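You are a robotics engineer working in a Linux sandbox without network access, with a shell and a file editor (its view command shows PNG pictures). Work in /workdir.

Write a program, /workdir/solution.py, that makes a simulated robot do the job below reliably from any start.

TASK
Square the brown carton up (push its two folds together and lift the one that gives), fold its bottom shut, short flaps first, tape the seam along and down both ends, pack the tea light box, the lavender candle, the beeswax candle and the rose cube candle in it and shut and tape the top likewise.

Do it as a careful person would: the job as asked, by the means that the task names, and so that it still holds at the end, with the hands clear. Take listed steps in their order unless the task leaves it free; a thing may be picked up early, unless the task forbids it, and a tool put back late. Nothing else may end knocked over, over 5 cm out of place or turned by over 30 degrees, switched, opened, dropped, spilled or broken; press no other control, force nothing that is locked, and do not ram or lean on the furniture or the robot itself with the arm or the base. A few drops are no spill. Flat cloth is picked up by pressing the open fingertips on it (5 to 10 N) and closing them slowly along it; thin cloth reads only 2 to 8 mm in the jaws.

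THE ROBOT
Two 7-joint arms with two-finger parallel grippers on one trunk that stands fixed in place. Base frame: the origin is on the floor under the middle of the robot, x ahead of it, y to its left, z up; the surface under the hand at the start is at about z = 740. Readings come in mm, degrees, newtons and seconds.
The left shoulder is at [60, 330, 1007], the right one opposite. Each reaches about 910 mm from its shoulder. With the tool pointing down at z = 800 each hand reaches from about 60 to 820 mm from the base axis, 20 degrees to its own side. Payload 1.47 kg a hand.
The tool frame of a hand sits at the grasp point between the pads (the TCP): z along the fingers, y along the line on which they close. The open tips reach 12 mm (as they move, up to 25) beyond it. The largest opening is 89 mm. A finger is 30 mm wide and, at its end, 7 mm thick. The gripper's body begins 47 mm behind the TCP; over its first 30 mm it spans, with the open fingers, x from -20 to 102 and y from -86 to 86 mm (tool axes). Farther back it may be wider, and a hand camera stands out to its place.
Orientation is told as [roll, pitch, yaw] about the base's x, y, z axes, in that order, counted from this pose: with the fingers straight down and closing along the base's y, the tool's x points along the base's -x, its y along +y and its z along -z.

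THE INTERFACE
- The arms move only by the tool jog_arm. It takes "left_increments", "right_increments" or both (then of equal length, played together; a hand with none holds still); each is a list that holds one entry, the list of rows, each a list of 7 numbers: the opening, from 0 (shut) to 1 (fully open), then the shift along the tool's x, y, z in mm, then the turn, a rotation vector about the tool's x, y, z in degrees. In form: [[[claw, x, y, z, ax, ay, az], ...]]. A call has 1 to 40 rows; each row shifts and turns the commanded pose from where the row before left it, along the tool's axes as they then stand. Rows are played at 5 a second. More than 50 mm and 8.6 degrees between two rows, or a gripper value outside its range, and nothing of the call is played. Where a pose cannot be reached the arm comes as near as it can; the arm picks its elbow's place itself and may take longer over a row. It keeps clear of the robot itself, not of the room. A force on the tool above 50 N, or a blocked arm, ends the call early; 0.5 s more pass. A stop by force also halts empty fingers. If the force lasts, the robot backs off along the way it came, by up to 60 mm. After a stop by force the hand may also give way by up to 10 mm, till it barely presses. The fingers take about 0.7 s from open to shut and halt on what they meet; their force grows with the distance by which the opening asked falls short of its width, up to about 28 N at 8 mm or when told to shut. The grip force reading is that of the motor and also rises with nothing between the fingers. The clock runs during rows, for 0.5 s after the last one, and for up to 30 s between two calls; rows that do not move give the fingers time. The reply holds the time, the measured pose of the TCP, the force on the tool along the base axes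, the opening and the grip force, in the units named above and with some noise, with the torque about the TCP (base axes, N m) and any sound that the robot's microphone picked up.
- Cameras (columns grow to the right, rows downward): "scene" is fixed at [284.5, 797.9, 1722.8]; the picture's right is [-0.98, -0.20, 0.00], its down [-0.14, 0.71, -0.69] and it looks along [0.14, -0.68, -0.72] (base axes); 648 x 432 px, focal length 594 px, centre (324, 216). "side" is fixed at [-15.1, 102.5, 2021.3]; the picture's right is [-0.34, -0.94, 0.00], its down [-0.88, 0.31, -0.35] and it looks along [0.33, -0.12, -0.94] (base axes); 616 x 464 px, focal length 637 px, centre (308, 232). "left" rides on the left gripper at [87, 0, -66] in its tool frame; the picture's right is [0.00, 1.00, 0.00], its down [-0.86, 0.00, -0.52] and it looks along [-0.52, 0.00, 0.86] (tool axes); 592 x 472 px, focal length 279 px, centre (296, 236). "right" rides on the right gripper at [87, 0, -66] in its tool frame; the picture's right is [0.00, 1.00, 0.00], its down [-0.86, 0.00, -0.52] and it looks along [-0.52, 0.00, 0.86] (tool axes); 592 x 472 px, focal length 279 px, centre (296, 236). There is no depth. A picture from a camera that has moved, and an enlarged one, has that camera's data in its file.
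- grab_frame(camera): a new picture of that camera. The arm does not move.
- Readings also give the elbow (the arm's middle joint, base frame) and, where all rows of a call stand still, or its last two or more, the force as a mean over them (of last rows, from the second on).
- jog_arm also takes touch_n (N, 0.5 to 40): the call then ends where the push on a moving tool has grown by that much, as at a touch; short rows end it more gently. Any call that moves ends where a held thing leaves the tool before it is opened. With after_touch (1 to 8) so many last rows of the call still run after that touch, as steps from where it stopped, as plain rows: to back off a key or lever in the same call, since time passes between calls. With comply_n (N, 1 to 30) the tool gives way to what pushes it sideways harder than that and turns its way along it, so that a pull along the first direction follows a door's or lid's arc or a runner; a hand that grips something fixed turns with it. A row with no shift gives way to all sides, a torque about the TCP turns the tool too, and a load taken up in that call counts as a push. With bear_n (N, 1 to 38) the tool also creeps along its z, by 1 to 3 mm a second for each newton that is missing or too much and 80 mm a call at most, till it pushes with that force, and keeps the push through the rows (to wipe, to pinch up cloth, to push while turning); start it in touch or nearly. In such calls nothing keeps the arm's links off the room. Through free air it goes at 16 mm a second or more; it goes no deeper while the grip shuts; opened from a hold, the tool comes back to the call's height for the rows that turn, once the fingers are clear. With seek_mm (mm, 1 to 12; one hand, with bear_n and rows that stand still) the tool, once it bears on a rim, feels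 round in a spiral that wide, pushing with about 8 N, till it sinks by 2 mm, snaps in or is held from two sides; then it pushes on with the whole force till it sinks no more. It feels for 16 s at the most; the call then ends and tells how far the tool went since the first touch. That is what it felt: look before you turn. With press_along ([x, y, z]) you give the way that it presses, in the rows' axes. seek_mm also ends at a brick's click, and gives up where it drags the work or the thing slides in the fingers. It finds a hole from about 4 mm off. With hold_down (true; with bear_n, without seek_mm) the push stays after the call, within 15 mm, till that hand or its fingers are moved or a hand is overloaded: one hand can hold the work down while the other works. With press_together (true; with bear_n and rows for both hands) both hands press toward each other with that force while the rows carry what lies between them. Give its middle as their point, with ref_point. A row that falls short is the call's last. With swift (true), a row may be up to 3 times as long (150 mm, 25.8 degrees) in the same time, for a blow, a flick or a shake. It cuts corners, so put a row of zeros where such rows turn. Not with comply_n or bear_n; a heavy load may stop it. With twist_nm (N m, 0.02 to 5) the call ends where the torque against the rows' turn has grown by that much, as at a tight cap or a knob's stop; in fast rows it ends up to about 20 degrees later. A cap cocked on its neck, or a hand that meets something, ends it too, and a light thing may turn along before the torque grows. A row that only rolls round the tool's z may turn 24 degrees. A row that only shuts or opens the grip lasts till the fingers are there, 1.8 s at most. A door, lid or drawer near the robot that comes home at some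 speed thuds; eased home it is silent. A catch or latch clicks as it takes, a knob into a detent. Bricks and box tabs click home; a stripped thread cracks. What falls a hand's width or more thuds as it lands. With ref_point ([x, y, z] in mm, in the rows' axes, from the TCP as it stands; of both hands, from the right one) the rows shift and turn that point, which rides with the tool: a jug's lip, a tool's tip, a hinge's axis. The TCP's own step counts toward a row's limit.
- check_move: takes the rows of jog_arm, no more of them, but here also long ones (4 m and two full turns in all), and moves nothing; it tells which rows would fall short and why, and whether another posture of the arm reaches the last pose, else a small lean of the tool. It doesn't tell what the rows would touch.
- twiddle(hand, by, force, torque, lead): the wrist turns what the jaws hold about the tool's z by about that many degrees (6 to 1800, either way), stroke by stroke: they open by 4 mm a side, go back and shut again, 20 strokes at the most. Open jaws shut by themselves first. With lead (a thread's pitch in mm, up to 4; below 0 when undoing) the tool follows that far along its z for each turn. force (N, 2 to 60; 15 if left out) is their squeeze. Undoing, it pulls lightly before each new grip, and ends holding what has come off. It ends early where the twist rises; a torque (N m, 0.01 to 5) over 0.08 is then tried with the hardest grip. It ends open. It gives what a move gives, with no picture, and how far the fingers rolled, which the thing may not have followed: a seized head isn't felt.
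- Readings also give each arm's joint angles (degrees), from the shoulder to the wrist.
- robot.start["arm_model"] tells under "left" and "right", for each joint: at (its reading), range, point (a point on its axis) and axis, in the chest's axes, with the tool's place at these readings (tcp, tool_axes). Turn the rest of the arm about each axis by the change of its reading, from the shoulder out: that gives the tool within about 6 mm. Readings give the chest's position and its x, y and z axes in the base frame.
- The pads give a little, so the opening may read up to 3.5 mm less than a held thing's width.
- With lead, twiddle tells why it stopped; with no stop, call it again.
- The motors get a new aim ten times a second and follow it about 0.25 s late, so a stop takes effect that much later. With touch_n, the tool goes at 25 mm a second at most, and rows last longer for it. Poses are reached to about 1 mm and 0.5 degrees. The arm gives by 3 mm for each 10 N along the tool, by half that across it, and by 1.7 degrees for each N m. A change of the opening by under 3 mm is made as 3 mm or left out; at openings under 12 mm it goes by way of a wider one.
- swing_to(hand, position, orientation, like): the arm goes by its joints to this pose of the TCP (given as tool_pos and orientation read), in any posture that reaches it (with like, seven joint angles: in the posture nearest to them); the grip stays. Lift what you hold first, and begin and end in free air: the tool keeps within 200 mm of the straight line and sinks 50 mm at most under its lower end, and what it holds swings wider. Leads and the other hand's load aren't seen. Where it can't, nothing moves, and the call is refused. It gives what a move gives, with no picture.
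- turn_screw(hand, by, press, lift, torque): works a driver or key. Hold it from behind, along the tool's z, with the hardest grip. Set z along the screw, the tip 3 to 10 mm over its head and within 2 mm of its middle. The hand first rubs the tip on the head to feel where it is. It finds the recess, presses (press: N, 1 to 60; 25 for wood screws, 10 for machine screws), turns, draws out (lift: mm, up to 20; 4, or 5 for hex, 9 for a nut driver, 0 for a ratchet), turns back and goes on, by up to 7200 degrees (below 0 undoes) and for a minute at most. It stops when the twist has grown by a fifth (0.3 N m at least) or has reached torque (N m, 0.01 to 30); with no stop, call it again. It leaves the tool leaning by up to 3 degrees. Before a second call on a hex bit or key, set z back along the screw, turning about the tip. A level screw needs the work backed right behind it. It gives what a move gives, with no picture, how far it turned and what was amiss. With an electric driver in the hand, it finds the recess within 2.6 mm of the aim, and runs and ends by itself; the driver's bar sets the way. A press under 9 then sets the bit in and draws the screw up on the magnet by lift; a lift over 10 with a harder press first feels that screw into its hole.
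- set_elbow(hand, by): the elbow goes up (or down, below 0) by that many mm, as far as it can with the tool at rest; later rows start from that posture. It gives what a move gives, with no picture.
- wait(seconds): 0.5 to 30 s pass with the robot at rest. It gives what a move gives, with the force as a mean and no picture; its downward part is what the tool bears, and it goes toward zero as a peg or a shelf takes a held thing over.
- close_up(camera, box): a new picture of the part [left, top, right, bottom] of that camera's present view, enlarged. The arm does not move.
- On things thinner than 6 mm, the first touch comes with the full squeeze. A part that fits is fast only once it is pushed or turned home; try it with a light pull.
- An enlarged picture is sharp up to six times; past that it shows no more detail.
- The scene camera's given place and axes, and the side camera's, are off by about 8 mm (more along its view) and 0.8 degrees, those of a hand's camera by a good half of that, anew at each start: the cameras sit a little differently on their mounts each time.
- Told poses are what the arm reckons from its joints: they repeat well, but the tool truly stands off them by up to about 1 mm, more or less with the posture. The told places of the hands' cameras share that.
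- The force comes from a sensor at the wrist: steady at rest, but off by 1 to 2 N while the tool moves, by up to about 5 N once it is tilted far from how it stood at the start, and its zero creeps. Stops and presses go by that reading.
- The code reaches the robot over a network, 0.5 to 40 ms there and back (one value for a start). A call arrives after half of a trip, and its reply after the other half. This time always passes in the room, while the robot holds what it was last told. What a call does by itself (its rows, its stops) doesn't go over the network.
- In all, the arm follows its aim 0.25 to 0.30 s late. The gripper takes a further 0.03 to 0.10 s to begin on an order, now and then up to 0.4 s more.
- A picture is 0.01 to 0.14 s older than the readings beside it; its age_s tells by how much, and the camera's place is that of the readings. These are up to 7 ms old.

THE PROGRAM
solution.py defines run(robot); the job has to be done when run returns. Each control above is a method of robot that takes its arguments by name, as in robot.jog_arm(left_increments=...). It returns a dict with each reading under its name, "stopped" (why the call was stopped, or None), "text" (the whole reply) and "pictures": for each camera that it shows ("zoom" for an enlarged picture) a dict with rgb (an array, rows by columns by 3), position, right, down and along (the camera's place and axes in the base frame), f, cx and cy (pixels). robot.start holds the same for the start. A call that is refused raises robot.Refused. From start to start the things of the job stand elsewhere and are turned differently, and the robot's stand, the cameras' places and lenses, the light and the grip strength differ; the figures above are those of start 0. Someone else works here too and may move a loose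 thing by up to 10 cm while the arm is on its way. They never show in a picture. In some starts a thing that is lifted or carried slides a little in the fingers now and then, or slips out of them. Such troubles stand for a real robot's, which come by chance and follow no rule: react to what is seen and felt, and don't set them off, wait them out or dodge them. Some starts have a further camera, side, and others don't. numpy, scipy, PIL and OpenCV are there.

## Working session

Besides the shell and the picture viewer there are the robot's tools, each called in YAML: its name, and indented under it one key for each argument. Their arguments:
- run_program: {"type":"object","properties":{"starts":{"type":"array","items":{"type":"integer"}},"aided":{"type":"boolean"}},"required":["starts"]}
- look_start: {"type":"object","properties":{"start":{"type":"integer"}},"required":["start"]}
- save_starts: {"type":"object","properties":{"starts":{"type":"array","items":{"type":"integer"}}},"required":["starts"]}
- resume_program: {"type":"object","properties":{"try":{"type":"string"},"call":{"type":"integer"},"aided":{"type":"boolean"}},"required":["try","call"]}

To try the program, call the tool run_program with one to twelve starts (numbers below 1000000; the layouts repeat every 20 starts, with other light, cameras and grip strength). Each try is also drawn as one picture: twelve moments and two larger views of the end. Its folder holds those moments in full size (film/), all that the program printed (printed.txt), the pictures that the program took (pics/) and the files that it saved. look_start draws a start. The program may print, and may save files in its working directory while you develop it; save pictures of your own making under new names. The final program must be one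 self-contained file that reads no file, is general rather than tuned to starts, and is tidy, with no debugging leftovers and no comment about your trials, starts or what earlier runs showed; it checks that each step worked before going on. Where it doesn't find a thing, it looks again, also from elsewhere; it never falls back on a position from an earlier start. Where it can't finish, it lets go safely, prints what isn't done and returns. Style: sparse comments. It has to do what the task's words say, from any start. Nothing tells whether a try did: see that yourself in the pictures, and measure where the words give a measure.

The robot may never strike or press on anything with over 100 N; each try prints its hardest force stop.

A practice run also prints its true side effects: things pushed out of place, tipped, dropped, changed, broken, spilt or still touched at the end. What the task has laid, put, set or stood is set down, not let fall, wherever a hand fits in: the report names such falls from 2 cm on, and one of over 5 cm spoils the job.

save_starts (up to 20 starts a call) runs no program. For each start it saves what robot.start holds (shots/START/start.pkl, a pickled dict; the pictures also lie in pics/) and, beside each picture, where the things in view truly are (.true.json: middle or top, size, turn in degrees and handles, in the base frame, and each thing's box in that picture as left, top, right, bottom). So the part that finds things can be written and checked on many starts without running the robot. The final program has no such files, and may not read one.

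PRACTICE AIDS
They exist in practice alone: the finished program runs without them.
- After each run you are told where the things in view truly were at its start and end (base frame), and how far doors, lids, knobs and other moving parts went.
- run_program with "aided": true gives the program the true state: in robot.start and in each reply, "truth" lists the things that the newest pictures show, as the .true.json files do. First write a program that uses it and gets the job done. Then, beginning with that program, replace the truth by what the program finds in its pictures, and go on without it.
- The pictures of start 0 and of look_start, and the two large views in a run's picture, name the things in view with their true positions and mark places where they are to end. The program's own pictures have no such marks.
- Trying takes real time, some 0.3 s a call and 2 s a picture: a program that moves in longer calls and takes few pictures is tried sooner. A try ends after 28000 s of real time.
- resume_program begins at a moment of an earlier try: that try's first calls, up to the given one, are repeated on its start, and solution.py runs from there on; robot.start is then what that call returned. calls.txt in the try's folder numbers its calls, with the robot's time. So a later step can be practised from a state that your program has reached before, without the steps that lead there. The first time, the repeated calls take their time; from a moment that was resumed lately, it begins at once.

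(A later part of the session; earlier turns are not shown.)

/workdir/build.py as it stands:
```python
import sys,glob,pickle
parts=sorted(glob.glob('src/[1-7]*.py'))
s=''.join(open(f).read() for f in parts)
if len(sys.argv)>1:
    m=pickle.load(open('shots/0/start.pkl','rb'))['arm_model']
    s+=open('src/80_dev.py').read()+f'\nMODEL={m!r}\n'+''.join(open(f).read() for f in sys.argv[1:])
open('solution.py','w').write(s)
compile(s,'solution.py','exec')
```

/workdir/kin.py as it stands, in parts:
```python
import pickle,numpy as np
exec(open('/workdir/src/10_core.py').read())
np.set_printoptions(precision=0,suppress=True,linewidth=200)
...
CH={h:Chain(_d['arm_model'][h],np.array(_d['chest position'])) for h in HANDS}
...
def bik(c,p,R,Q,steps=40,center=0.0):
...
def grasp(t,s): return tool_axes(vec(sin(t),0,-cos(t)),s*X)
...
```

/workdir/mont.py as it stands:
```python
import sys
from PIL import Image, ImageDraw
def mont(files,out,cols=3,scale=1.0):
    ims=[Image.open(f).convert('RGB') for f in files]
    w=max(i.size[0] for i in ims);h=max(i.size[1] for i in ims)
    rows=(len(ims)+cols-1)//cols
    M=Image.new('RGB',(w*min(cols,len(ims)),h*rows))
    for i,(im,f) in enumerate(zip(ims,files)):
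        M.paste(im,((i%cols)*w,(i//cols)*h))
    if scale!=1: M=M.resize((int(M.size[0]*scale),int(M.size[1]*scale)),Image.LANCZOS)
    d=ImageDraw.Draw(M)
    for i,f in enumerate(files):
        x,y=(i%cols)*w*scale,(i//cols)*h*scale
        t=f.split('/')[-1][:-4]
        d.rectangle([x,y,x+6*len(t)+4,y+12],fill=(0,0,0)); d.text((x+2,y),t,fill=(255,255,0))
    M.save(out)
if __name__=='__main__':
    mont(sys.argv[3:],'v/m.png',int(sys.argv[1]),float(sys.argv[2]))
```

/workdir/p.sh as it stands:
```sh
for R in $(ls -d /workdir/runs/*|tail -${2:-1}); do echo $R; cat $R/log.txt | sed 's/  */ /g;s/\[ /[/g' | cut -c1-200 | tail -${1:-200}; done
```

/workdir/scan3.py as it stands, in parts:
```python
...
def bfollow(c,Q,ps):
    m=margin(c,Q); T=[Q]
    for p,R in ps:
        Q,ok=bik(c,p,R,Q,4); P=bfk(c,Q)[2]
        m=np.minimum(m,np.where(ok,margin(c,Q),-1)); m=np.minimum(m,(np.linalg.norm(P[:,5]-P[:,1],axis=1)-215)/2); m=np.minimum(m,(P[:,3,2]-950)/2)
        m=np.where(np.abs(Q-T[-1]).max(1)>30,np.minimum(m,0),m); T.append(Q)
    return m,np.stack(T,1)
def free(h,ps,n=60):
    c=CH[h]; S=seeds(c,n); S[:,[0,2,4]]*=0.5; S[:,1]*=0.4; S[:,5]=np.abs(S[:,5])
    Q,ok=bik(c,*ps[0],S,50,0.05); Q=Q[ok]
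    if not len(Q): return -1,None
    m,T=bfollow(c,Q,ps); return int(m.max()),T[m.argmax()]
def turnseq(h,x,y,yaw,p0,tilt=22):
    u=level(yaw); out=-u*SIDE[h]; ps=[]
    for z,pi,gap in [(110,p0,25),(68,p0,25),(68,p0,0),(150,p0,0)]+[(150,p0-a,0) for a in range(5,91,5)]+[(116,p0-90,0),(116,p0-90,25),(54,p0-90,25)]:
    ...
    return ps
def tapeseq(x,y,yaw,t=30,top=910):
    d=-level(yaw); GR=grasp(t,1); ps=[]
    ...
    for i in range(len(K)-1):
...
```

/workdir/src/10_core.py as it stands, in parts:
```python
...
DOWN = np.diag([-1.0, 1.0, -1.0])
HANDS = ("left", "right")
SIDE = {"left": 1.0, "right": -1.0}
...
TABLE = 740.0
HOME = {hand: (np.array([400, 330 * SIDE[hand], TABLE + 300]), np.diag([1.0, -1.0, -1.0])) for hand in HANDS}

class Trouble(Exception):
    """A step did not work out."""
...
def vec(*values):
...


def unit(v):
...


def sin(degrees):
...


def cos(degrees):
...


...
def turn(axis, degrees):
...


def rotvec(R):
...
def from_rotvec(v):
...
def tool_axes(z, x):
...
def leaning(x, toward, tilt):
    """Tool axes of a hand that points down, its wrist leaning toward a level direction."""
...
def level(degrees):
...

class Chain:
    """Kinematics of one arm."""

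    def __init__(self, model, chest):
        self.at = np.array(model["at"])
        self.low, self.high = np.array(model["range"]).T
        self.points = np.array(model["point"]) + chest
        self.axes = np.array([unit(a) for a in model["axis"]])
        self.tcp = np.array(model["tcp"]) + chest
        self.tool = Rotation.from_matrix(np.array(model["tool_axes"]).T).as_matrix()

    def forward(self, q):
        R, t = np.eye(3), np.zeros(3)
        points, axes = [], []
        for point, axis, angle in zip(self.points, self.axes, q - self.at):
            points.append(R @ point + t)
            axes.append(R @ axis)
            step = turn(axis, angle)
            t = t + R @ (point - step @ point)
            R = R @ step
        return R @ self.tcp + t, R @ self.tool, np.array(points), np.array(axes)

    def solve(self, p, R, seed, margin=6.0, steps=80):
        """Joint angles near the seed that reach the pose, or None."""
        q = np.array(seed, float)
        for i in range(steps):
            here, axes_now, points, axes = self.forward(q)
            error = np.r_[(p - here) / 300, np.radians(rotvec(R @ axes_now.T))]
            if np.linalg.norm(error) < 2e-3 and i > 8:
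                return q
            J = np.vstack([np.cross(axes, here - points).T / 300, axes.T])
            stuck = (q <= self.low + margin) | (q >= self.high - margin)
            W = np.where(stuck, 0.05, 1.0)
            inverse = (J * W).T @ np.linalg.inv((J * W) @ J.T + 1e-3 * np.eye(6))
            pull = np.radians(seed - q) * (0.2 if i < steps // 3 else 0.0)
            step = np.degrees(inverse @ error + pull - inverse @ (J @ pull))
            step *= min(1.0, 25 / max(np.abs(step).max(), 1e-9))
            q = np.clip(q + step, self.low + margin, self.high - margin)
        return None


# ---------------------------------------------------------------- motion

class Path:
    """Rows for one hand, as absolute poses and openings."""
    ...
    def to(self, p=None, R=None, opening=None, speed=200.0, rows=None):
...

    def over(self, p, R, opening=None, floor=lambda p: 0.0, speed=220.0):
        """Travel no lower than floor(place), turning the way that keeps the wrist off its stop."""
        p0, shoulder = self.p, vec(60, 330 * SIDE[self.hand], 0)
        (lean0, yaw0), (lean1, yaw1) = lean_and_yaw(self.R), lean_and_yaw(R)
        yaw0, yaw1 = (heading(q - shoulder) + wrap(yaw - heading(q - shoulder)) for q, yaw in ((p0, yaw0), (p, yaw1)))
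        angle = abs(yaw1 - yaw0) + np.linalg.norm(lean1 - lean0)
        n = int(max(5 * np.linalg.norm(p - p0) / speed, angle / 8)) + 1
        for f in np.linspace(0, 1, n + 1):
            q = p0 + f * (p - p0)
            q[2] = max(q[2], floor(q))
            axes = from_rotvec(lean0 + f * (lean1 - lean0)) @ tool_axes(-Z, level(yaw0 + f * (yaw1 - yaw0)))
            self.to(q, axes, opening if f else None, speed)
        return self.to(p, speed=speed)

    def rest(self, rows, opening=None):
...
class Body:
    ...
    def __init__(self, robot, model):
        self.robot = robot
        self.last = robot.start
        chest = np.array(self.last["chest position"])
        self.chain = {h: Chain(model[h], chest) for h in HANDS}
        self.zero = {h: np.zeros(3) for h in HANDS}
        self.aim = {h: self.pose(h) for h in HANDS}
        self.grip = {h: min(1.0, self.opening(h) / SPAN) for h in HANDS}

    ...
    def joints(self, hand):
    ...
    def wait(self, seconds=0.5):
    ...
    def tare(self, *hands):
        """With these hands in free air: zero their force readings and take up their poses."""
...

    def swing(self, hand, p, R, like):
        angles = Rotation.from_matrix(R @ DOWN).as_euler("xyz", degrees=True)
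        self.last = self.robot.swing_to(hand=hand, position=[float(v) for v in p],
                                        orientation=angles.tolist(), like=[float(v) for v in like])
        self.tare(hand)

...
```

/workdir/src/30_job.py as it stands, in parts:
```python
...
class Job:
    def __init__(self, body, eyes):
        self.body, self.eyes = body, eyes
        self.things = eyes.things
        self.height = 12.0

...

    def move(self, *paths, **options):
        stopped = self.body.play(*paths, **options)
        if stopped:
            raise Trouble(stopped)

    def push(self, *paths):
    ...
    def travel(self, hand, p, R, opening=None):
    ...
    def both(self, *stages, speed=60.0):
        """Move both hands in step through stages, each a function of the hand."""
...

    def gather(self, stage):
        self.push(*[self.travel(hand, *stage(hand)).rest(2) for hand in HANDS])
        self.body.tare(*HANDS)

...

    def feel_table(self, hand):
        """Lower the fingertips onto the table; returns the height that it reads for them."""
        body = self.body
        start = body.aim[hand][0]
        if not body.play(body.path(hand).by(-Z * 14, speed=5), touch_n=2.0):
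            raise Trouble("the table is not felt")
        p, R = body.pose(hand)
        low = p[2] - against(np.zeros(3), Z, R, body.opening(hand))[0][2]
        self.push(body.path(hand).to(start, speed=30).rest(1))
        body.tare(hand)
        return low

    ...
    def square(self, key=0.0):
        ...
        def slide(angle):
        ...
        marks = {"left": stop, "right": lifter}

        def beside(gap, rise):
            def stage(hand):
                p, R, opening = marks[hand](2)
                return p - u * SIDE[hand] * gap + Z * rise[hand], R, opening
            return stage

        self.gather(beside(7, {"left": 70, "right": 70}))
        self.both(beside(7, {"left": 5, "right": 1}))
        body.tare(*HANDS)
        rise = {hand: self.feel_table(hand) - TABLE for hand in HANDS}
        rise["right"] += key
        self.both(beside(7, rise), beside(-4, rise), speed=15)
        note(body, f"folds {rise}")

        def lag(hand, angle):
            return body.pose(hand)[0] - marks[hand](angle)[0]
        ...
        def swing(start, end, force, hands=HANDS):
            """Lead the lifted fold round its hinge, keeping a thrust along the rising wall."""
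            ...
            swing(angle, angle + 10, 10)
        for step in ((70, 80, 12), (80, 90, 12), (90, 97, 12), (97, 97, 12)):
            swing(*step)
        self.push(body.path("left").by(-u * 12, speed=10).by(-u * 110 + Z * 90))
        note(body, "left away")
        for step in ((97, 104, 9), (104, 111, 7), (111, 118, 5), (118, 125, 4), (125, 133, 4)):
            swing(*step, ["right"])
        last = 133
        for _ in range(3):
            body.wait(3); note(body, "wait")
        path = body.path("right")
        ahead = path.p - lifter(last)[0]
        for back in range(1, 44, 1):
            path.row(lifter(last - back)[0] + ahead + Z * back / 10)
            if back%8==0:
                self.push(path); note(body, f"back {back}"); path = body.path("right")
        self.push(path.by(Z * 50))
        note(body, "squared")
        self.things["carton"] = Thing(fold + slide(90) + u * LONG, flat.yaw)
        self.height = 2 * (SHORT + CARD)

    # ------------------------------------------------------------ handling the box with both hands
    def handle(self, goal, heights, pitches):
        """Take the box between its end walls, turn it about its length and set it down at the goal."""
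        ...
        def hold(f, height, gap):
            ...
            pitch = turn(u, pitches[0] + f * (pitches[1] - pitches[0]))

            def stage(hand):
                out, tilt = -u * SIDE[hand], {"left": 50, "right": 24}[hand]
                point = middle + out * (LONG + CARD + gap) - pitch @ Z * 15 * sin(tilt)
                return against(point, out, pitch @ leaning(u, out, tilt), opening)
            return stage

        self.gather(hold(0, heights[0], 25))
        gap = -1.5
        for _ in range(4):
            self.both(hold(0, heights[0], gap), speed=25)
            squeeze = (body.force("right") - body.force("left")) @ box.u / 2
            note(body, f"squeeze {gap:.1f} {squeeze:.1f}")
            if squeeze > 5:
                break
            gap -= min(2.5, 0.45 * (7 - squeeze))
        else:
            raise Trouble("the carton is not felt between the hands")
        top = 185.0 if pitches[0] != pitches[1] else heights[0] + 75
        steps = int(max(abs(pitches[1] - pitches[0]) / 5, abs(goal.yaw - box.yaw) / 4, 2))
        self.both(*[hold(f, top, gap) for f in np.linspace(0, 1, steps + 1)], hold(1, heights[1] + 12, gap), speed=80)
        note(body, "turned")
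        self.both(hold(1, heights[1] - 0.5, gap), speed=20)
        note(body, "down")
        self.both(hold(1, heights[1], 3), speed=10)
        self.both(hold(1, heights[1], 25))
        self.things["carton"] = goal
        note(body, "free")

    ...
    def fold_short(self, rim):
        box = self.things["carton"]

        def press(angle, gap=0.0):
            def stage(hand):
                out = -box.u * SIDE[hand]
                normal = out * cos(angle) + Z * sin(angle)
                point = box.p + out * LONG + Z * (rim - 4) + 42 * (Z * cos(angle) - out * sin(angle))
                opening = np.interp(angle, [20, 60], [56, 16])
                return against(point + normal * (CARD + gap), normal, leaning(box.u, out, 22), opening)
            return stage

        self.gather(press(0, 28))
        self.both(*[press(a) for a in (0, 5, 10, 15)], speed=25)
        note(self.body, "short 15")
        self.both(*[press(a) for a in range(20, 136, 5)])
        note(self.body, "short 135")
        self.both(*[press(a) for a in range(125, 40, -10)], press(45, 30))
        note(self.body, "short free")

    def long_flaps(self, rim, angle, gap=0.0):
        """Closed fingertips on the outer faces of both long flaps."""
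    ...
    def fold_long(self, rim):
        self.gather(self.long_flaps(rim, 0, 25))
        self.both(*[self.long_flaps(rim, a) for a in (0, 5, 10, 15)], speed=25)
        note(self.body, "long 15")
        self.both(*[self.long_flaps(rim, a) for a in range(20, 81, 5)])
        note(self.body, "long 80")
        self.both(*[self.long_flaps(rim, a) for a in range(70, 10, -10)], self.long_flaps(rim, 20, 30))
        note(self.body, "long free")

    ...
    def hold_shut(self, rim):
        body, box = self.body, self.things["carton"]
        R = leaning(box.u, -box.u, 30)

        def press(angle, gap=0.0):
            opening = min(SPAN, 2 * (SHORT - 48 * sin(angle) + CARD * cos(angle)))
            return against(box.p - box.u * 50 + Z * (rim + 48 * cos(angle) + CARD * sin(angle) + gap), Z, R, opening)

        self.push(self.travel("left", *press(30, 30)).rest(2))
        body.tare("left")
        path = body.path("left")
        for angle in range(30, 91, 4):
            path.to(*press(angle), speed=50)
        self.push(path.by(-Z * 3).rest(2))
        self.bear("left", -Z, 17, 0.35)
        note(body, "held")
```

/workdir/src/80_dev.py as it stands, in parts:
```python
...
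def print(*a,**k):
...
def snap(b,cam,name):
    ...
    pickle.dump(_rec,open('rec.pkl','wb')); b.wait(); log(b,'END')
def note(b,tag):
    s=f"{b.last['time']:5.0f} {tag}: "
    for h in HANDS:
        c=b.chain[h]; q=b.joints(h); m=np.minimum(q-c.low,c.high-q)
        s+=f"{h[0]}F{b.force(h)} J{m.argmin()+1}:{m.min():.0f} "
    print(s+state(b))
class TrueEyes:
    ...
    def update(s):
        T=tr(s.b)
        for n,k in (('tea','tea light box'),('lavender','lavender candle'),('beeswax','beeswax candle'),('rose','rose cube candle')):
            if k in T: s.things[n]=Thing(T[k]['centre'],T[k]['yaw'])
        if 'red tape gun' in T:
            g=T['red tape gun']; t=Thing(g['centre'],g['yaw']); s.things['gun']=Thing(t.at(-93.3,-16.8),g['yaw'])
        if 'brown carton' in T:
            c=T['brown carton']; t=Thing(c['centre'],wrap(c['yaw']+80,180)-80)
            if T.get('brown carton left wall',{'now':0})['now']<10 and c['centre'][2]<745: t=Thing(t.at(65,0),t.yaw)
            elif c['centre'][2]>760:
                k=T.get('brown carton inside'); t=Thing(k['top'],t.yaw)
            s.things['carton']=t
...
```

```bash
cd /workdir && cat > scan4.py <<'E'
from scan3 import *
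def homeQ(h):
    c=CH[h]; S=np.array([[a*SIDE[h],-20,-a*SIDE[h],120,0,80,0] for a in (0,-60,-30,30,60)],float)
    return bik(c,*HOME[h],S,30)[0]
def fromhome(h,ps):
    P=Path(h,*HOME[h],1).over(*ps[0],floor=lambda p:940)
    m,T=bfollow(CH[h],homeQ(h),[r[:2] for r in P.rows]+ps)
    return m,T
def job(a):
    x,y,yaw,p0=a
    return ' '.join(''.join('%3d'%max(v,-1) for v in fromhome(h,turnseq(h,x,y,yaw,p0))[0][[1,0,4]]) for h in HANDS)
if __name__=='__main__':
    print(homeQ('left'))
    with Pool() as P:
      for p0 in (45,58):
        for yaw in (-60,-70,-80):
            print('yaw',yaw,p0)
            for x in (450,480,510): print(x,' |'.join(P.map(job,[(x,y,yaw,p0) for y in (0,-60,-120,-190)])))
E
OMP_NUM_THREADS=1 python3 scan4.py
```

```text
[[ -0. -27.  -0. 131.  -0.  76.  -0.]
 [-46. -35.  35. 130.  19.  80. -19.]
 [-28. -30.  22. 130.  11.  78. -11.]
 [ 28. -30. -22. 130. -11.  78.  11.]
 [ 46. -35. -35. 130. -20.  80.  19.]]
yaw -60 45
450   2 -1 -1  -1 34 36 | -1  4 -1  -1 34 36 | -1 15 -1   7 35 35 | -1 12 -1  13 37 38
480  11 -1 -1  -1 -1 -1 | 12  9 -1  -1 -1 -1 |  5 19 -1  -1 -1 -1 |  0 12 -1   2 35 35
510  19  3 -1  -1 -1 -1 | 27 16 -1  -1 -1 -1 | 17 17 -1  -1 -1 -1 |  8 10 -1  -1 -1 -1
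yaw -70 45
450   0 -1 -1  18 28 -1 | 14  0 -1  11 28  0 | 23 11 -1  11 28 28 | 15 23 -1  -1 29 30
480  10 -1 -1  -1 32 -1 | 21  0 -1  -1 31  0 | 27 17 -1  11 32 34 | 26 24 -1  17 34 35
510  20 -1 -1  -1 -1 -1 | 27 14 -1  -1 -1 -1 | 30 23 -1  -1 -1 -1 | 31 22 -1  -1 -1 -1
yaw -80 45
450  -1 -1 -1  -1 16 -1 | 16  0 -1  -1 13  0 | 25  0 -1  -1 13  0 | 29 23 -1  -1 15 17
480  15 -1 -1   0 26 -1 | 24 -1 -1   0 24  0 | 28 19 -1   4 25  0 | 32 26 -1  -1 27 28
510  25 -1 -1   3 29 -1 | 28 -1 16   9 29 -1 | 31 25 -1  -1 29  0 | 34 18 -1  21 31 33
yaw -60 58
450  -1 -1 -1   2 30 32 | -1 -1 -1  11 30 31 | -1  7 -1  18 31 31 | -1  6 -1  25 33 34
480  -1 -1 -1  -1 33 35 | -1  0 -1   5 33 35 | -1 11 -1  12 34 36 | -1  6 -1  19 36 38
510  10 -1 -1  -1 -1 -1 |  0  6 -1  -1 37 38 | -1 12 -1   4 37 39 | -1  6 -1  11 39 41
yaw -70 58
450  -1 -1 -1   3 21  0 |  4 -1 -1  -1 19 22 |  0  0 -1  -1 21 20 | -1 13 -1   4 25 25
480   1 -1 -1   7 27  0 | 12 -1 -1  11 27 29 | 12  6 -1  10 27 29 | -1 18 -1  18 29 31
510  10 -1 -1   0 30 32 | 19  1 -1   9 30 33 | 21 12 -1  16 31 33 |  9 20 -1  22 32 35
yaw -80 58
450  -1 -1 -1  -1 -1 -1 |  5 -1 -1  -1  0  0 | 15  0 -1  -1 -1  0 | 18 11 -1  -1 -1  5
480   6 -1 -1  -1 13 -1 | 14 -1 -1  -1 12  0 | 22  5 -1  -1 13 17 | 24 16 -1  -1 17 20
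510   0 -1 -1  10 16 -1 |  0  0  3   7 22  0 | 23 12 -1   6 23 28 | 30 22 -1   9 26 29
```

```bash
cd /workdir && cat src/t6.py src/t7.py; cat runs/016_start4/printed.txt | sed 's/  */ /g' | cut -c1-150 | head -24
```

```text
def run(robot):
    b=Body(robot,MODEL); b.tare('right'); h='right'
    M,u,v=frame(b); d=-u
    H=vec(463,-390,769); G=turn(Z,-5)
    p,R=H+G@GP,G@GR
    b.play(b.path(h).to(p+Z*80,R,50).to(p,speed=60).rest(2)); b.tare(h); log(b,'at',[h]); print(gun_err(b)); snap(b,h,'at')
    b.play(b.path(h).rest(5,0)); log(b,'grip',[h]); print(gun_err(b),b.last['right_gripper_force'])
    b.play(b.path(h).by(Z*60,speed=50).by(Z*150).rest(4)); log(b,'up',[h]); print(gun_err(b),b.last['right_wrist_torque'],b.joints(h)); snap(b,h,'up')
    G1=turn(Z,heading(d)+20)
    P=M-d*190+Z*900
    p1,R1=gun_pose(P,d,-10)
    b.play(b.path(h).to(vec(460,-480,1050),G1@GR).rest(2)); log(b,'yaw',[h]); print(gun_err(b),b.joints(h))
    b.play(b.path(h).to(p1,turn(Z,45)@R1).rest(2)); log(b,'vert',[h]); print(gun_err(b),b.joints(h))
    b.play(b.path(h).to(p1,R1).rest(2)); log(b,'vert',[h]); print(gun_err(b),b.joints(h))
    snap(b,'scene','v'); snap(b,'side','v'); snap(b,h,'v')
    end(b)
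def run(robot):
    global ROLLER
    b=Body(robot,MODEL); b.grip['right']=0; b.tare('right'); h='right'
    M,u,v=frame(b); d=-u; M=M+Z*910.2; ROLLER=vec(235,-30,-12)
    def go(a,z,be,speed=30,**k):
        s=b.play(b.path(h).to(*gun_pose(M+d*a+Z*z,d,be),speed=speed).rest(2),**k)
        p,R=b.pose(h); P=p+R@GR.T@(ROLLER-GP)-M; F=b.force(h)
        print(f'{a} {z} {be}: at {P@d:.1f} {P[2]:.1f} F {F@d:.1f} {F[2]:.1f} {F@v:.1f} o{b.opening(h):.1f} L{b.force("left")}',state(b)[:34]); tapes(b)
    go(-140,-45,-10,80); go(-115,-45,-10); go(-108,-45,-10); go(-104,-45,-10)
    zoom(b,'side',M-d*80,300,'a')
    go(-104,-25,-10); go(-104,-3,-10); go(-102,6,0); go(-94,9,10)
    zoom(b,'side',M-d*80,300,'b')
    go(-70,8,10); go(-45,8,10)
    zoom(b,'side',M-d*80,300,'c'); snap(b,'left','c'); print(gun_err(b),b.joints(h))
    end(b)
-140 -45 -10: at -139.5 -44.9 F -0.2 0.2 0.0 o22.0 L[0.1 0.2 7.2] C[385, -83, 856] y-103 t90 Bb=90 B
-115 -45 -10: at -115.1 -44.8 F -0.2 0.0 -0.1 o22.0 L[0.2 0.5 7.1] C[385, -83, 856] y-103 t90 Bb=90 B
-108 -45 -10: at -113.1 -46.7 F -3.6 0.2 -0.1 o22.0 L[0.1 0.7 7.5] C[385, -83, 857] y-103 t90 Bb=90 B
-104 -45 -10: at -110.9 -47.7 F -5.0 0.2 -0.3 o22.0 L[0. 1.8 7.7] C[385, -82, 857] y-103 t90 Bb=90 B
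 heard: rip
-104 -25 -10: at -110.7 -26.8 F -4.4 -0.1 -0.4 o22.4 L[0. 2.1 7.6] C[385, -82, 857] y-103 t90 Bb=90 B
 heard: rip
-104 -3 -10: at -110.0 -5.6 F -4.3 -0.4 -0.3 o22.4 L[0.1 2.3 7.9] C[386, -82, 857] y-103 t90 Bb=90 B
 heard: rip
-102 6 0: at -103.6 7.3 F -2.6 4.1 0.2 o22.0 L[0.4 1.3 7.5] C[386, -82, 856] y-103 t90 Bb=90 B
 heard: rip
-94 9 10: at -100.9 8.2 F -4.9 2.6 -0.6 o22.4 L[0.7 1.6 7.5] C[386, -82, 856] y-103 t90 Bb=90 B
-70 8 10: at -68.7 12.7 F -0.9 8.5 0.1 o22.0 L[0.3 1.6 7.1] C[386, -82, 856] y-103 t90 Bb=90 B
 heard: rip
-45 8 10: at -43.6 12.6 F -1.2 7.8 -0.2 o22.0 L[0.5 1.6 7.3] C[386, -82, 856] y-103 t90 Bb=90 B
 heard: rip
[94.9 16.8 -2. ] [array([1.7, 0.4, 2.1])] [ 51.5 -31.4 0.3 140.6 -65.1 64. -93.2]
 258.7 END: l [467.2 -30.1 933.5] F[0.4 1.3 7.2] o27.2 | r [ 430. -135.7 1112.3] F[-0.5 -1. 7.7] o22.0 | C[386, -82, 856] y-103 t90 Bb=90 Bt=1 Bw=90 F
 
```

```bash
cd /workdir && cat > scan5.py <<'E'
from scan3 import *
def lin(a,b):
    P=Path('r',*a,1).to(*b); return [r[:2] for r in P.rows]
def gunseq(gx,gy,gyaw,x,y,yaw,way,top,t=30):
    G=turn(Z,gyaw); R0=G@grasp(t,1); p0=vec(gx,gy,769)+G@vec(48,0,0)
    T=tapeseq(x,y,yaw,t,top); p1,R1=T[0]; p1=p1+level(yaw)*50; p1[2]=max(p1[2],1040)
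    up=vec(p0[0],p0[1],1000)
    ps=[(p0+Z*100,R0)]+lin((p0+Z*100,R0),(p0,R0))+lin((p0,R0),(up,R0))
    v=rotvec(R1@R0.T)
    if np.sign(v[2])!=way: v=v*(1-360/np.linalg.norm(v))
    for f in np.linspace(0,1,26)[1:]: ps.append((up+f*(p1-up),from_rotvec(f*v)@R0))
    return ps+lin((p1,R1),T[0])+T
def job(a):
    return ' '.join('%3d%3d'%tuple(free('right',gunseq(*a,way,top),80)[0] for top in (910,848)) for way in (1,-1))
if __name__=='__main__':
    with Pool() as P:
        for yaw in (-55,-65,-75):
            print('yaw',yaw)
            for g in ((340,-370,5),(420,-500,0),(490,-390,-5),(765,-400,42)): print(g,' |'.join(P.map(job,[(*g,x,y,yaw) for x,y in ((480,-30),(480,-100),(480,-180),(520,-100),(440,-100))])))
    for way in (1,-1):
        m,T=free('right',gunseq(440,-400,0,480,-100,-65,way,910),150); print(m); print(T[[3,9,22,34,42,48,54,60,66,72]])
E
OMP_NUM_THREADS=1 python3 scan5.py
```

```text
yaw -55
(340, -370, 5) -12 -1 -12 -1 |-12 -1 -12 -1 | -1 -1 -10-12 | -1 -1  -4-12 | -1-12 -13-13
(420, -500, 0)  25 32  12 30 | 16 31  29 30 | 24 17  28 25 | 21 24  30 32 | 22 23  12 29
(490, -390, -5)  21 29  11 32 | 22 27  31 31 | 19 16  23 26 | 31 34  31 30 | 22 24  13 29
(765, -400, 42)  13 13  12 42 |  3  1  35 35 | -1 -1  28 25 |  1  0  43 40 |  5  4  13 29
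yaw -65
(340, -370, 5) -12-12 -12-13 |-12-12 -12-13 | -1 -1  -1-12 | -1 -1  -1-12 | -1 -1 -12 -5
(420, -500, 0)  28 31  25 30 | 22 32   6 30 |  3 26  15 29 | 13 33  12 30 | 25 20   3 28
(490, -390, -5)  24 35   1 31 | 26 30  12 31 | 21  2  11 29 | 21 31  10 31 | 25 26  12 29
(765, -400, 42)  31 31   1 31 | 16 16   7 35 |  1  1  15 29 | 15 15  12 41 | 16 16   3 29
yaw -75
(340, -370, 5) -14-12  -7 -8 |-14-12 -12-13 | -1 -1 -12-12 | -1 -1  -1 -1 | -6 -1 -12-28
(420, -500, 0)  28 28  -1 -1 | 29 30  17 29 | 25 27   7 29 | 32 32  24 30 | 25 25  -1 24
(490, -390, -5)  32 31  -1 -1 | 29 29  -1 31 | 23 16   3 30 | 26 36  -1 31 | 23 20  -1 24
(765, -400, 42)  35 33  -1 -1 | 31 30  17 31 | 14 14   4 30 | 32 32  24 33 | 25 20  11 26
17
[[  74.  -62.  -97.  149. -108.   42.   56.]
 [  61.  -60.  -65.  146.  -72.   52.   38.]
 [  63.  -63.  -69.  148. -108.   34.  -21.]
 [  93.  -27. -112.  117. -119.  -33.  -82.]
 [  87.  -29. -100.  127. -115.  -25.  -94.]
 [  66.  -17.  -77.  125. -115.  -29.  -85.]
 [  33.  -19.  -29.  125. -138.  -20.  -55.]
 [ -38.  -47.   64.  122. -157.  -20.  -21.]
 [ -49.  -76.   76.  100. -152.  -39.  -12.]
 [ -52.  -84.   79.   92. -149.  -44.   -5.]]
0
[[   9.    8.   -9.  142.  112.    1. -112.]
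 [ -20.  -23.   10.  152.   23.   23.  -28.]
 [ -29.   -9.   11.  126.   42.   57.   34.]
 [ -28.   -8.   12.  131.   81.   47.   88.]
 [ -23.  -14.   17.  140.   94.   39.   89.]
 [ -22.  -23.   20.  140.   87.   35.   98.]
 [ -18.  -34.   32.  143.   84.   24.  108.]
 [ -28.  -60.   71.  146.   63.    9.  135.]
 [ -32.  -90.   81.  132.   49.   29.  157.]
 [ -32.  -96.   84.  126.   49.   33.  166.]]
```

```bash
cd /workdir
python3 - <<'E'
s=open('src/10_core.py').read()
a=s.index("class Chain:"); b=s.index("# ---------------------------------------------------------------- motion")
s=s[:a]+'''class Chain:
    """Kinematics of one arm, for many postures at once."""

    def __init__(self, model, chest):
        self.at = np.array(model["at"])
        self.low, self.high = np.array(model["range"], float).T
        self.low[3] = 25.0
        self.points = np.array(model["point"]) + chest
        self.axes = np.array([unit(a) for a in model["axis"]])
        self.skews = [np.cross(np.eye(3), axis) for axis in self.axes]
        self.tcp = np.array(model["tcp"]) + chest
        self.tool = Rotation.from_matrix(np.array(model["tool_axes"]).T).as_matrix()

    def forward(self, Q):
        R, t = np.tile(np.eye(3), (len(Q), 1, 1)), np.zeros((len(Q), 3))
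        points, axes = [], []
        for point, axis, k, angle in zip(self.points, self.axes, self.skews, (Q - self.at).T[..., None, None]):
            points.append(R @ point + t)
            axes.append(R @ axis)
            R = R @ (np.eye(3) + sin(angle) * k + (1 - cos(angle)) * (k @ k))
            t = points[-1] - R @ point
        return R @ self.tcp + t, R @ self.tool, np.stack(points, 1), np.stack(axes, 1)

    def solve(self, p, R, Q, steps):
        """The postures nearest to Q that reach the pose, and how much play each of them has."""
        for _ in range(steps):
            here, turned, points, axes = self.forward(Q)
            error = np.c_[(p - here) / 300, Rotation.from_matrix(R @ turned.transpose(0, 2, 1)).as_rotvec()]
            J = np.concatenate([np.cross(axes, here[:, None] - points) / 300, axes], 2)
            step = np.degrees(J @ np.linalg.solve(J.transpose(0, 2, 1) @ J + 1e-4 * np.eye(6), error[..., None]))[..., 0]
            Q = np.clip(Q + step * 25 / np.maximum(np.abs(step).max(1, keepdims=True), 25), self.low, self.high)
        shoulder, elbow, wrist = points[:, 1], points[:, 3], points[:, 5]
        play = np.c_[Q - self.low, self.high - Q, (np.linalg.norm(wrist - shoulder, axis=1) - 200) / 2,
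                     (elbow[:, 2] - shoulder[:, 2] + 30) / 4, (wrist[:, 2] - TABLE - 100) / 2].min(1)
        return Q, np.where(np.linalg.norm(error, axis=1) < 5e-3, play, -50.0)

    def postures(self, p, R):
        seeds = np.random.default_rng(0).uniform(self.low, self.high, (160, 7)) * vec(0.7, 0.4, 0.7, 1, 0.4, 0.5, 0.5)
        Q, play = self.solve(p, R, seeds, 35)
        return Q[play > 10]

    def rehearse(self, Q, rows):
        """The least play along these rows, from each posture."""
        least = np.full(len(Q), 30.0)
        for p, R, _ in rows:
            live = np.flatnonzero(least > -20)
            if len(live):
                after, play = self.solve(p, R, Q[live], 3)
                least[live] = np.min([least[live], play, 60 - 2 * np.abs(after - Q[live]).max(1)], 0)
                Q[live] = after
        return least


'''+s[b:]
a=s.index("    def swing(self, hand")
s=s[:a]+'''    def swing(self, hand, p, R, postures):
        """Go by the joints to a pose, in the first of these postures that the robot accepts."""
        angles = Rotation.from_matrix(R @ DOWN).as_euler("xyz", degrees=True)
        for like in postures[:8]:
            if np.abs(like - self.joints(hand)).max() < 3:
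                return
            try:
                self.last = self.robot.swing_to(hand=hand, position=[float(v) for v in p],
                                                orientation=angles.tolist(), like=like.tolist())
            except self.robot.Refused:
                continue
            self.tare(hand)
            return
        raise Trouble(f"the {hand} arm cannot change its posture")

    def ease(self, path):
        """How much play the arm can have along a path from home, and the postures to begin in, best first."""
        now = self.joints(path.hand)
        Q = np.vstack([now, self.at_home[path.hand]])
        play = self.chain[path.hand].rehearse(Q.copy(), path.rows)
        order = np.argsort(np.abs(Q - now).max(1) / 40 + np.abs(Q[:, [0, 2, 4]]).max(1) / 30 - play)
        return play[order[0]], Q[order]

    def limber(self, *paths):
        """Choose the path that the arm follows best and take the posture for it; returns its index."""
        options = [self.ease(path) for path in paths]
        best = int(np.argmax([play for play, _ in options]))
        note(self, f"limber {paths[0].hand} {[int(play) for play, _ in options]} {options[best][1][0].round()}", False)
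        if options[best][0] < 0:
            raise Trouble(f"out of the {paths[best].hand} arm's reach")
        self.swing(paths[best].hand, *HOME[paths[best].hand], options[best][1])
        return best

    def unwind(self, hand):
        Q = self.at_home[hand]
        self.swing(hand, *HOME[hand], Q[np.argsort(np.abs(Q[:, [0, 2, 4]]).max(1))])
'''
s=s.replace('''        self.zero = {h:''','''        self.at_home = {h: self.chain[h].postures(*HOME[h]) for h in HANDS}
        self.zero = {h:''')
s=s.replace('''floor=lambda p: 0.0, speed''','''floor=None, speed''').replace("floor(place)","floor(pose)")
s=s.replace('''            q[2] = max(q[2], floor(q))
            axes = from_rotvec(lean0 + f * (lean1 - lean0)) @ tool_axes(-Z, level(yaw0 + f * (yaw1 - yaw0)))
''','''            axes = from_rotvec(lean0 + f * (lean1 - lean0)) @ tool_axes(-Z, level(yaw0 + f * (yaw1 - yaw0)))
            q[2] = max(q[2], floor(q, axes))
''')
s=s.replace("np.array([400, 330 * SIDE[hand], TABLE + 300])","np.array([420, 340 * SIDE[hand], TABLE + 290])")
open('src/10_core.py','w').write(s)
E
cat > src/20_things.py <<'E'


# ---------------------------------------------------------------- things

CARD, LONG, SHORT, DEEP, FLAP = 3.5, 95.0, 65.0, 50.75, 65.3
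SIZES = {"tea": (82, 42, 36), "lavender": (58, 58, 40), "beeswax": (50, 50, 35), "rose": (44, 44, 36),
         "gun": (307, 125, 58), "flat": (320, 232, 12), "lying": (197, 232, 137), "standing": (197, 137, 232)}
HAND_BALLS = np.array([(0, 35, 5, 24), (0, -35, 5, 24), (0, 62, -55, 26), (0, -62, -55, 26), (91, 0, -84, 24),
                       (-38, 0, -100, 30), (0, 0, -130, 52), (0, 0, -230, 48)], float)


class Thing:
    """A cuboid on the table."""

    def __init__(self, kind, p, yaw):
        self.kind, self.size = kind, vec(*SIZES[kind])
        self.p, self.yaw = vec(p[0], p[1], TABLE), float(yaw)
        self.u, self.v = level(yaw), level(yaw + 90)

    def at(self, u, v, z=0.0):
        return self.p + self.u * u + self.v * v + Z * z

    def local(self, points):
        return (points - self.p) @ np.column_stack([self.u, self.v, Z])

    def gap(self, points):
        """Level distance of points from the footprint."""
        return np.linalg.norm(np.maximum(np.abs(self.local(points)) - self.size / 2, 0)[..., :2], axis=-1)
E
python3 - <<'E'
s=open('/workdir/src/30_job.py').read()
a=s.index("        self.height = 12.0"); b=s.index("    def move(")
s=s[:a]+'''
    def floor(self, p, R):
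        """Lowest safe height of a travelling TCP."""
        balls, radii = HAND_BALLS[:, :3] @ R.T, HAND_BALLS[:, 3]
        carton = self.things["carton"]
        heights = carton.size[2] - 4 * np.maximum(carton.gap(p + balls) - radii - 10, 0)
        return TABLE + np.max(np.maximum(heights, 60) + radii + 15 - balls[:, 2])

'''+s[b:]
a=s.index("    def gather("); b=s.index("    def feel_table")
s=s[:a]+'''    def tour(self, hand, *poses):
        """A path from home through these poses and back."""
        path = self.travel(hand, *poses[0])
        for pose in poses[1:]:
            path.to(*pose)
        return path.over(*HOME[hand], floor=self.floor)

    def gather(self, *stages):
        """Ready both arms for these stages and bring them to the first one."""
        self.park(*HANDS)
        for hand in HANDS:
            self.body.limber(self.tour(hand, *[stage(hand) for stage in stages]))
        self.push(*[self.travel(hand, *stages[0](hand)).rest(2) for hand in HANDS])
        self.body.tare(*HANDS)

    def park(self, *hands):
        away = [hand for hand in hands if np.linalg.norm(self.body.aim[hand][0] - HOME[hand][0]) > 5]
        if away:
            self.push(*[self.travel(hand, *HOME[hand]).rest(1) for hand in away])

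'''+s[b:]
s=s.replace('''        self.gather(beside(7, {"left": 70, "right": 70}))
''','''        self.gather(beside(7, {"left": 70, "right": 70}), *[lambda hand, a=a: marks[hand](a) for a in (2, 50, 97)])
''')
s=s.replace('''        self.things["carton"] = Thing(fold + slide(90) + u * LONG, flat.yaw)
        self.height = 2 * (SHORT + CARD)
''','''        self.things["carton"] = Thing("lying", fold + slide(90) + u * (LONG - 15), flat.yaw)
''')
s=s.replace('''        for _ in range(3):
            body.wait(3); note(body, "wait")
''','''        body.wait(10)
''').replace('''            if back%8==0:
                self.push(path); note(body, f"back {back}"); path = body.path("right")
''','')
s=s.replace('''out, tilt = -u * SIDE[hand], {"left": 50, "right": 24}[hand]''','''out, tilt = -u * SIDE[hand], 22''')
s=s.replace("pitch @ leaning(u, out, tilt)","pitch @ leaning(out, out, tilt)")
s=s.replace('''        self.gather(hold(0, heights[0], 25))
''','''        top = 150.0 if pitches[0] != pitches[1] else heights[0] + 70
        steps = int(max(abs(pitches[1] - pitches[0]) / 5, abs(goal.yaw - box.yaw) / 4, 2))

        def carry(gap):
            return [hold(f, top, gap) for f in np.linspace(0, 1, steps + 1)] + [hold(1, heights[1] + 12, gap)]

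        self.gather(hold(0, heights[0] + 40, 55), hold(0, heights[0], 0), *carry(0), hold(1, heights[1] + 40, 55))
        self.both(hold(0, heights[0], 22), speed=100)
''')
a=s.index("        top = 185.0"); b=s.index('        note(body, "turned")')
s=s[:a]+"        self.both(*carry(gap), speed=80)\n"+s[b:]
s=s.replace("        self.both(hold(1, heights[1], 25))\n","        self.both(hold(1, heights[1], 18), hold(1, heights[1] + 40, 55))\n")
s=s.replace("leaning(box.u, out, 22), opening)","leaning(out, out, 22), opening)")
s=s.replace("self.gather(press(0, 28))","self.gather(press(0, 28), press(135))")
s=s.replace("self.gather(self.long_flaps(rim, 0, 25))","self.gather(self.long_flaps(rim, 0, 25), self.long_flaps(rim, 80))")
s=s.replace('''        self.push(self.travel("left", *press(30, 30)).rest(2))
''','''        self.park("left")
        body.limber(self.tour("left", press(30, 30), press(90)))
        self.push(self.travel("left", *press(30, 30)).rest(2))
''')
open('/workdir/src/30_job.py','w').write(s)
s=open('/workdir/src/80_dev.py').read()
s=s.replace("def note(b,tag):\n","def note(b,tag,full=True):\n    if not full: return print('      '+tag)\n")
s=s.replace("Thing(T[k]['centre']","Thing(n,T[k]['centre']").replace("t=Thing(g['centre'],g['yaw']); s.things['gun']=Thing(t.at(-93.3,-16.8),g['yaw'])","s.things['gun']=Thing('gun',g['centre'],g['yaw'])")
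s=s.replace("t=Thing(c['centre']","t=Thing('lying',c['centre']").replace("t=Thing(t.at(65,0)","t=Thing('flat',t.at(65,0)")
s=s.replace("k=T.get('brown carton inside'); t=Thing(k['top'],t.yaw)","t=Thing('standing',t.at(0,66.75*np.sign(cos(c['yaw']-t.yaw))*(1 if c['centre'][2]>820 else -1)),t.yaw)")
open('/workdir/src/80_dev.py','w').write(s)
E
cat > src/m1.py <<'E'
def test(b,j):
    W=((480,-100),-66)
    j.handle(Thing('lying',*W),(68.5,68.5),(0,0))
    j.handle(Thing('standing',*W),(68.5,116),(55,-35))
    j.fold_short(166.7); j.fold_long(166.7); j.park(*HANDS); b.wait(1); j.hold_shut(166.7)
E
python3 build.py src/m1.py
```

```text
(no output)
```

resume_program:
  try: "024_start4"
  call: 48
  aided: true

```text
start 4: the program ran to its end; ended at 137 s after 17 calls; force stops 0; side effects: none; picture: runs/027_start4/film.png
truly, at the start (base frame, mm): brown carton middle [482.0, -59.0, 742.0], turned -95.0 degrees; tea light box middle [532.0, 170.0, 758.0], turned 4.0 degrees; brown carton inside top [437.0, -55.0, 808.0], turned -95.0 degrees; lavender candle middle [429.0, 107.0, 760.0], turned -58.0 degrees; beeswax candle middle [690.0, 51.0, 757.0], turned 45.0 degrees; rose cube candle middle [627.0, 178.0, 758.0], turned -107.0 degrees; brown carton back wall middle [471.0, -188.0, 750.0], turned to 178.0 degrees (shut 90.0, open 0.0); brown carton back bottom flap middle [387.0, -181.0, 750.0], turned to 0.0 degrees (shut 90.0, open 0.0); brown carton front bottom flap middle [398.0, -52.0, 742.0], turned to 0.0 degrees (shut 90.0, open 0.0); brown carton left wall middle [484.0, -29.0, 748.0], turned to 2.0 degrees (shut 90.0, open 0.0); brown carton left bottom flap middle [404.0, -22.0, 748.0], turned to 0.0 degrees (shut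 90.0, open 0.0); brown carton back top flap middle [555.0, -195.0, 750.0], turned to 0.0 degrees (shut 90.0, open 0.0); brown carton front top flap middle [565.0, -66.0, 742.0], turned to 0.0 degrees (shut 90.0, open 0.0); brown carton left top flap middle [564.0, -35.0, 748.0], turned to 0.0 degrees (shut 90.0, open 0.0); red tape gun middle [557.0, -381.0, 769.0], turned -5.0 degrees
truly, at the end (base frame, mm): brown carton middle [480.0, -98.0, 742.0], turned -66.0 degrees; tea light box middle [532.0, 170.0, 758.0], turned 4.0 degrees; lavender candle middle [426.0, 173.0, 760.0], turned -63.0 degrees; beeswax candle middle [690.0, 51.0, 757.0], turned 45.0 degrees; rose cube candle middle [627.0, 178.0, 758.0], turned -107.0 degrees; brown carton right wall middle [520.0, -188.0, 809.0], turned to 88.6 degrees (shut 90.0, open 0.0); brown carton right bottom flap middle [447.0, -221.0, 808.0], turned to -0.0 degrees (shut 90.0, open 0.0); brown carton right top flap middle [593.0, -155.0, 808.0], turned to -0.0 degrees (shut 90.0, open 0.0); red tape gun middle [557.0, -381.0, 769.0], turned -5.0 degrees; brown carton left wall middle [441.0, -11.0, 809.0], turned to 88.6 degrees (shut 90.0, open 0.0); brown carton left top flap middle [514.0, 22.0, 809.0], turned to 0.0 degrees (shut 90.0, open 0.0); brown carton back wall middle [481.0, -101.0, 875.0], turned to 91.4 degrees (shut 90.0, open 0.0); brown carton left bottom flap middle [368.0, -44.0, 809.0], turned to 0.0 degrees (shut 90.0, open 0.0); brown carton back bottom flap middle [404.0, -135.0, 875.0], turned to 0.0 degrees (shut 90.0, open 0.0); brown carton back top flap middle [557.0, -66.0, 875.0], turned to 0.0 degrees (shut 90.0, open 0.0); brown carton front bottom flap middle [403.0, -132.0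, 742.0], turned to 0.0 degrees (shut 90.0, open 0.0)
truly, parts that move: brown carton back wall turns from 90 (shut) to 0 (open) degrees: 178 at the start, 89.9 to 178 on the way, 91.4 at the end; brown carton back bottom flap turns from 90 (shut) to 0 (open) degrees: 0 at the start, 0 to 0 on the way, 0 at the end; brown carton front bottom flap turns from 90 (shut) to 0 (open) degrees: 0 at the start, 0 to 0 on the way, 0 at the end; brown carton left wall turns from 90 (shut) to 0 (open) degrees: 2 at the start, 2 to 90.1 on the way, 88.6 at the end; brown carton left bottom flap turns from 90 (shut) to 0 (open) degrees: 0 at the start, 0 to 0 on the way, 0 at the end; brown carton back top flap turns from 90 (shut) to 0 (open) degrees: 0 at the start, 0 to 0 on the way, 0 at the end; brown carton front top flap turns from 90 (shut) to 0 (open) degrees: 0 at the start, 0 to 0.7 on the way, 0.7 at the end; brown carton left top flap turns from 90 (shut) to 0 (open) degrees: 0 at the start, 0 to 0 on the way, 0 at the end
```

```bash
cd /workdir && sh p.sh
```

```text
/workdir/runs/027_start4
 limber left [30] [-1. -23. -0. 129. -0. 74. -1.]
 limber right [30] [3. -23. -4. 129. -2. 74. -0.]
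 112 squeeze -1.5 5.3: lF[0.6 4.9 0.8] J4:59 rF[0. -5.6 0.1] J4:40 C[481, -103, 742] y-95 t0 Bw=90 Lw=90 Rw=90 
 117 turned: lF[-0.5 3.6 0.3] J4:41 rF[1.3 -4. -0.1] J4:63 C[480, -100, 753] y-66 t1 Bw=91 Lw=89 Rw=89 
 118 down: lF[-1.4 4. 2.1] J4:41 rF[1.6 -4.5 -0.3] J4:63 C[480, -99, 742] y-66 t0 Bw=91 Ft=1 Lw=89 Rw=89 
 122 free: lF[0.2 0.2 0.3] J4:33 rF[0.5 -0.5 0. ] J4:70 C[480, -98, 742] y-66 t0 Bw=91 Lw=89 Rw=89 
 limber left [15] [-47. -30. 36. 128. 18. 77. -18.]
 limber right [30] [-1. -23. -1. 129. -0. 74. -1.]
 STOP stopped in row 20 (left hand): the arm was blocked (arm near the robot's body); the commanded pose is now the 
TROUBLE Trouble("stopped in row 20 (left hand): the arm was blocked (arm near the robot's body); the commanded pose is now the measured one") [('run', 697), ('test', 706), ('handle', 528), ('gather', 
 137.4 END: l [403.5 111.3 890.1] F[-0.6 2.2 2.4] o60.0 | r [542. -264.9 856.7] F[0.3 -0.1 0.5] o60.0 | C[480, -98, 742] y-66 t0 Bw=91 Lw=89 Rw=89 
```

```bash
cd /workdir && cat > src/m2.py <<'E'
def test(b,j):
    print(b.joints('left'), b.chain['left'].forward(b.joints('left')[None])[2][0])
    snap(b,'scene','a'); snap(b,'side','a')
E
python3 build.py src/m2.py
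```

```text
(no output)
```

resume_program:
  try: "027_start4"
  call: 64

```text
start 4: the program ran to its end; ended at 138 s after 3 calls; force stops 0; side effects: none; picture: runs/028_start4/film.png
truly, at the start (base frame, mm): brown carton middle [482.0, -59.0, 742.0], turned -95.0 degrees; tea light box middle [532.0, 170.0, 758.0], turned 4.0 degrees; brown carton inside top [437.0, -55.0, 808.0], turned -95.0 degrees; lavender candle middle [429.0, 107.0, 760.0], turned -58.0 degrees; beeswax candle middle [690.0, 51.0, 757.0], turned 45.0 degrees; rose cube candle middle [627.0, 178.0, 758.0], turned -107.0 degrees; brown carton back wall middle [471.0, -188.0, 750.0], turned to 178.0 degrees (shut 90.0, open 0.0); brown carton back bottom flap middle [387.0, -181.0, 750.0], turned to 0.0 degrees (shut 90.0, open 0.0); brown carton front bottom flap middle [398.0, -52.0, 742.0], turned to 0.0 degrees (shut 90.0, open 0.0); brown carton left wall middle [484.0, -29.0, 748.0], turned to 2.0 degrees (shut 90.0, open 0.0); brown carton left bottom flap middle [404.0, -22.0, 748.0], turned to 0.0 degrees (shut 90.0, open 0.0); brown carton back top flap middle [555.0, -195.0, 750.0], turned to 0.0 degrees (shut 90.0, open 0.0); brown carton front top flap middle [565.0, -66.0, 742.0], turned to 0.0 degrees (shut 90.0, open 0.0); brown carton left top flap middle [564.0, -35.0, 748.0], turned to 0.0 degrees (shut 90.0, open 0.0); red tape gun middle [557.0, -381.0, 769.0], turned -5.0 degrees
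truly, at the end (base frame, mm): brown carton middle [480.0, -98.0, 742.0], turned -66.0 degrees; tea light box middle [532.0, 170.0, 758.0], turned 4.0 degrees; lavender candle middle [426.0, 173.0, 760.0], turned -63.0 degrees; beeswax candle middle [690.0, 51.0, 757.0], turned 45.0 degrees; rose cube candle middle [627.0, 178.0, 758.0], turned -107.0 degrees; brown carton right wall middle [520.0, -188.0, 809.0], turned to 88.6 degrees (shut 90.0, open 0.0); brown carton right bottom flap middle [447.0, -221.0, 808.0], turned to -0.0 degrees (shut 90.0, open 0.0); brown carton right top flap middle [593.0, -155.0, 808.0], turned to -0.0 degrees (shut 90.0, open 0.0); red tape gun middle [557.0, -381.0, 769.0], turned -5.0 degrees; brown carton left wall middle [441.0, -11.0, 809.0], turned to 88.6 degrees (shut 90.0, open 0.0); brown carton left top flap middle [514.0, 22.0, 809.0], turned to 0.0 degrees (shut 90.0, open 0.0); brown carton back wall middle [481.0, -101.0, 875.0], turned to 91.4 degrees (shut 90.0, open 0.0); brown carton left bottom flap middle [368.0, -44.0, 809.0], turned to 0.0 degrees (shut 90.0, open 0.0); brown carton back bottom flap middle [404.0, -135.0, 875.0], turned to 0.0 degrees (shut 90.0, open 0.0); brown carton back top flap middle [557.0, -66.0, 875.0], turned to 0.0 degrees (shut 90.0, open 0.0); brown carton front bottom flap middle [403.0, -132.0, 742.0], turned to 0.0 degrees (shut 90.0, open 0.0)
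truly, parts that move: brown carton back wall turns from 90 (shut) to 0 (open) degrees: 178 at the start, 89.9 to 178 on the way, 91.4 at the end; brown carton back bottom flap turns from 90 (shut) to 0 (open) degrees: 0 at the start, 0 to 0 on the way, 0 at the end; brown carton front bottom flap turns from 90 (shut) to 0 (open) degrees: 0 at the start, 0 to 0 on the way, 0 at the end; brown carton left wall turns from 90 (shut) to 0 (open) degrees: 2 at the start, 2 to 90.1 on the way, 88.6 at the end; brown carton left bottom flap turns from 90 (shut) to 0 (open) degrees: 0 at the start, 0 to 0 on the way, 0 at the end; brown carton back top flap turns from 90 (shut) to 0 (open) degrees: 0 at the start, 0 to 0 on the way, 0 at the end; brown carton front top flap turns from 90 (shut) to 0 (open) degrees: 0 at the start, 0 to 0.7 on the way, 0.7 at the end; brown carton left top flap turns from 90 (shut) to 0 (open) degrees: 0 at the start, 0 to 0 on the way, 0 at the end
```

```bash
cd /workdir && sh p.sh; R=$(ls -d runs/*|tail -1); python3 mont.py 3 1 $R/d0*png $(ls $R/film/*|tail -1)
```

```text
/workdir/runs/028_start4
[-23.5 -37.1 79.5 166.3 28. -6. 116.5] [[60. 330. 1007. ]
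 [60. 330. 1007. ]
 [-102.1 259.5 1240.6]
 [-74.6 215.2 1246.5]
 [181.5 158.9 1012.9]
 [181.5 158.9 1012.9]
 [294.9 114.9 992.9]]
 137.8 END: l [403.5 111.3 890.1] F[-0.5 2. 2.3] o60.0 | r [542.2 -265.1 856.8] F[0.1 0.1 0.1] o60.0 | 
```

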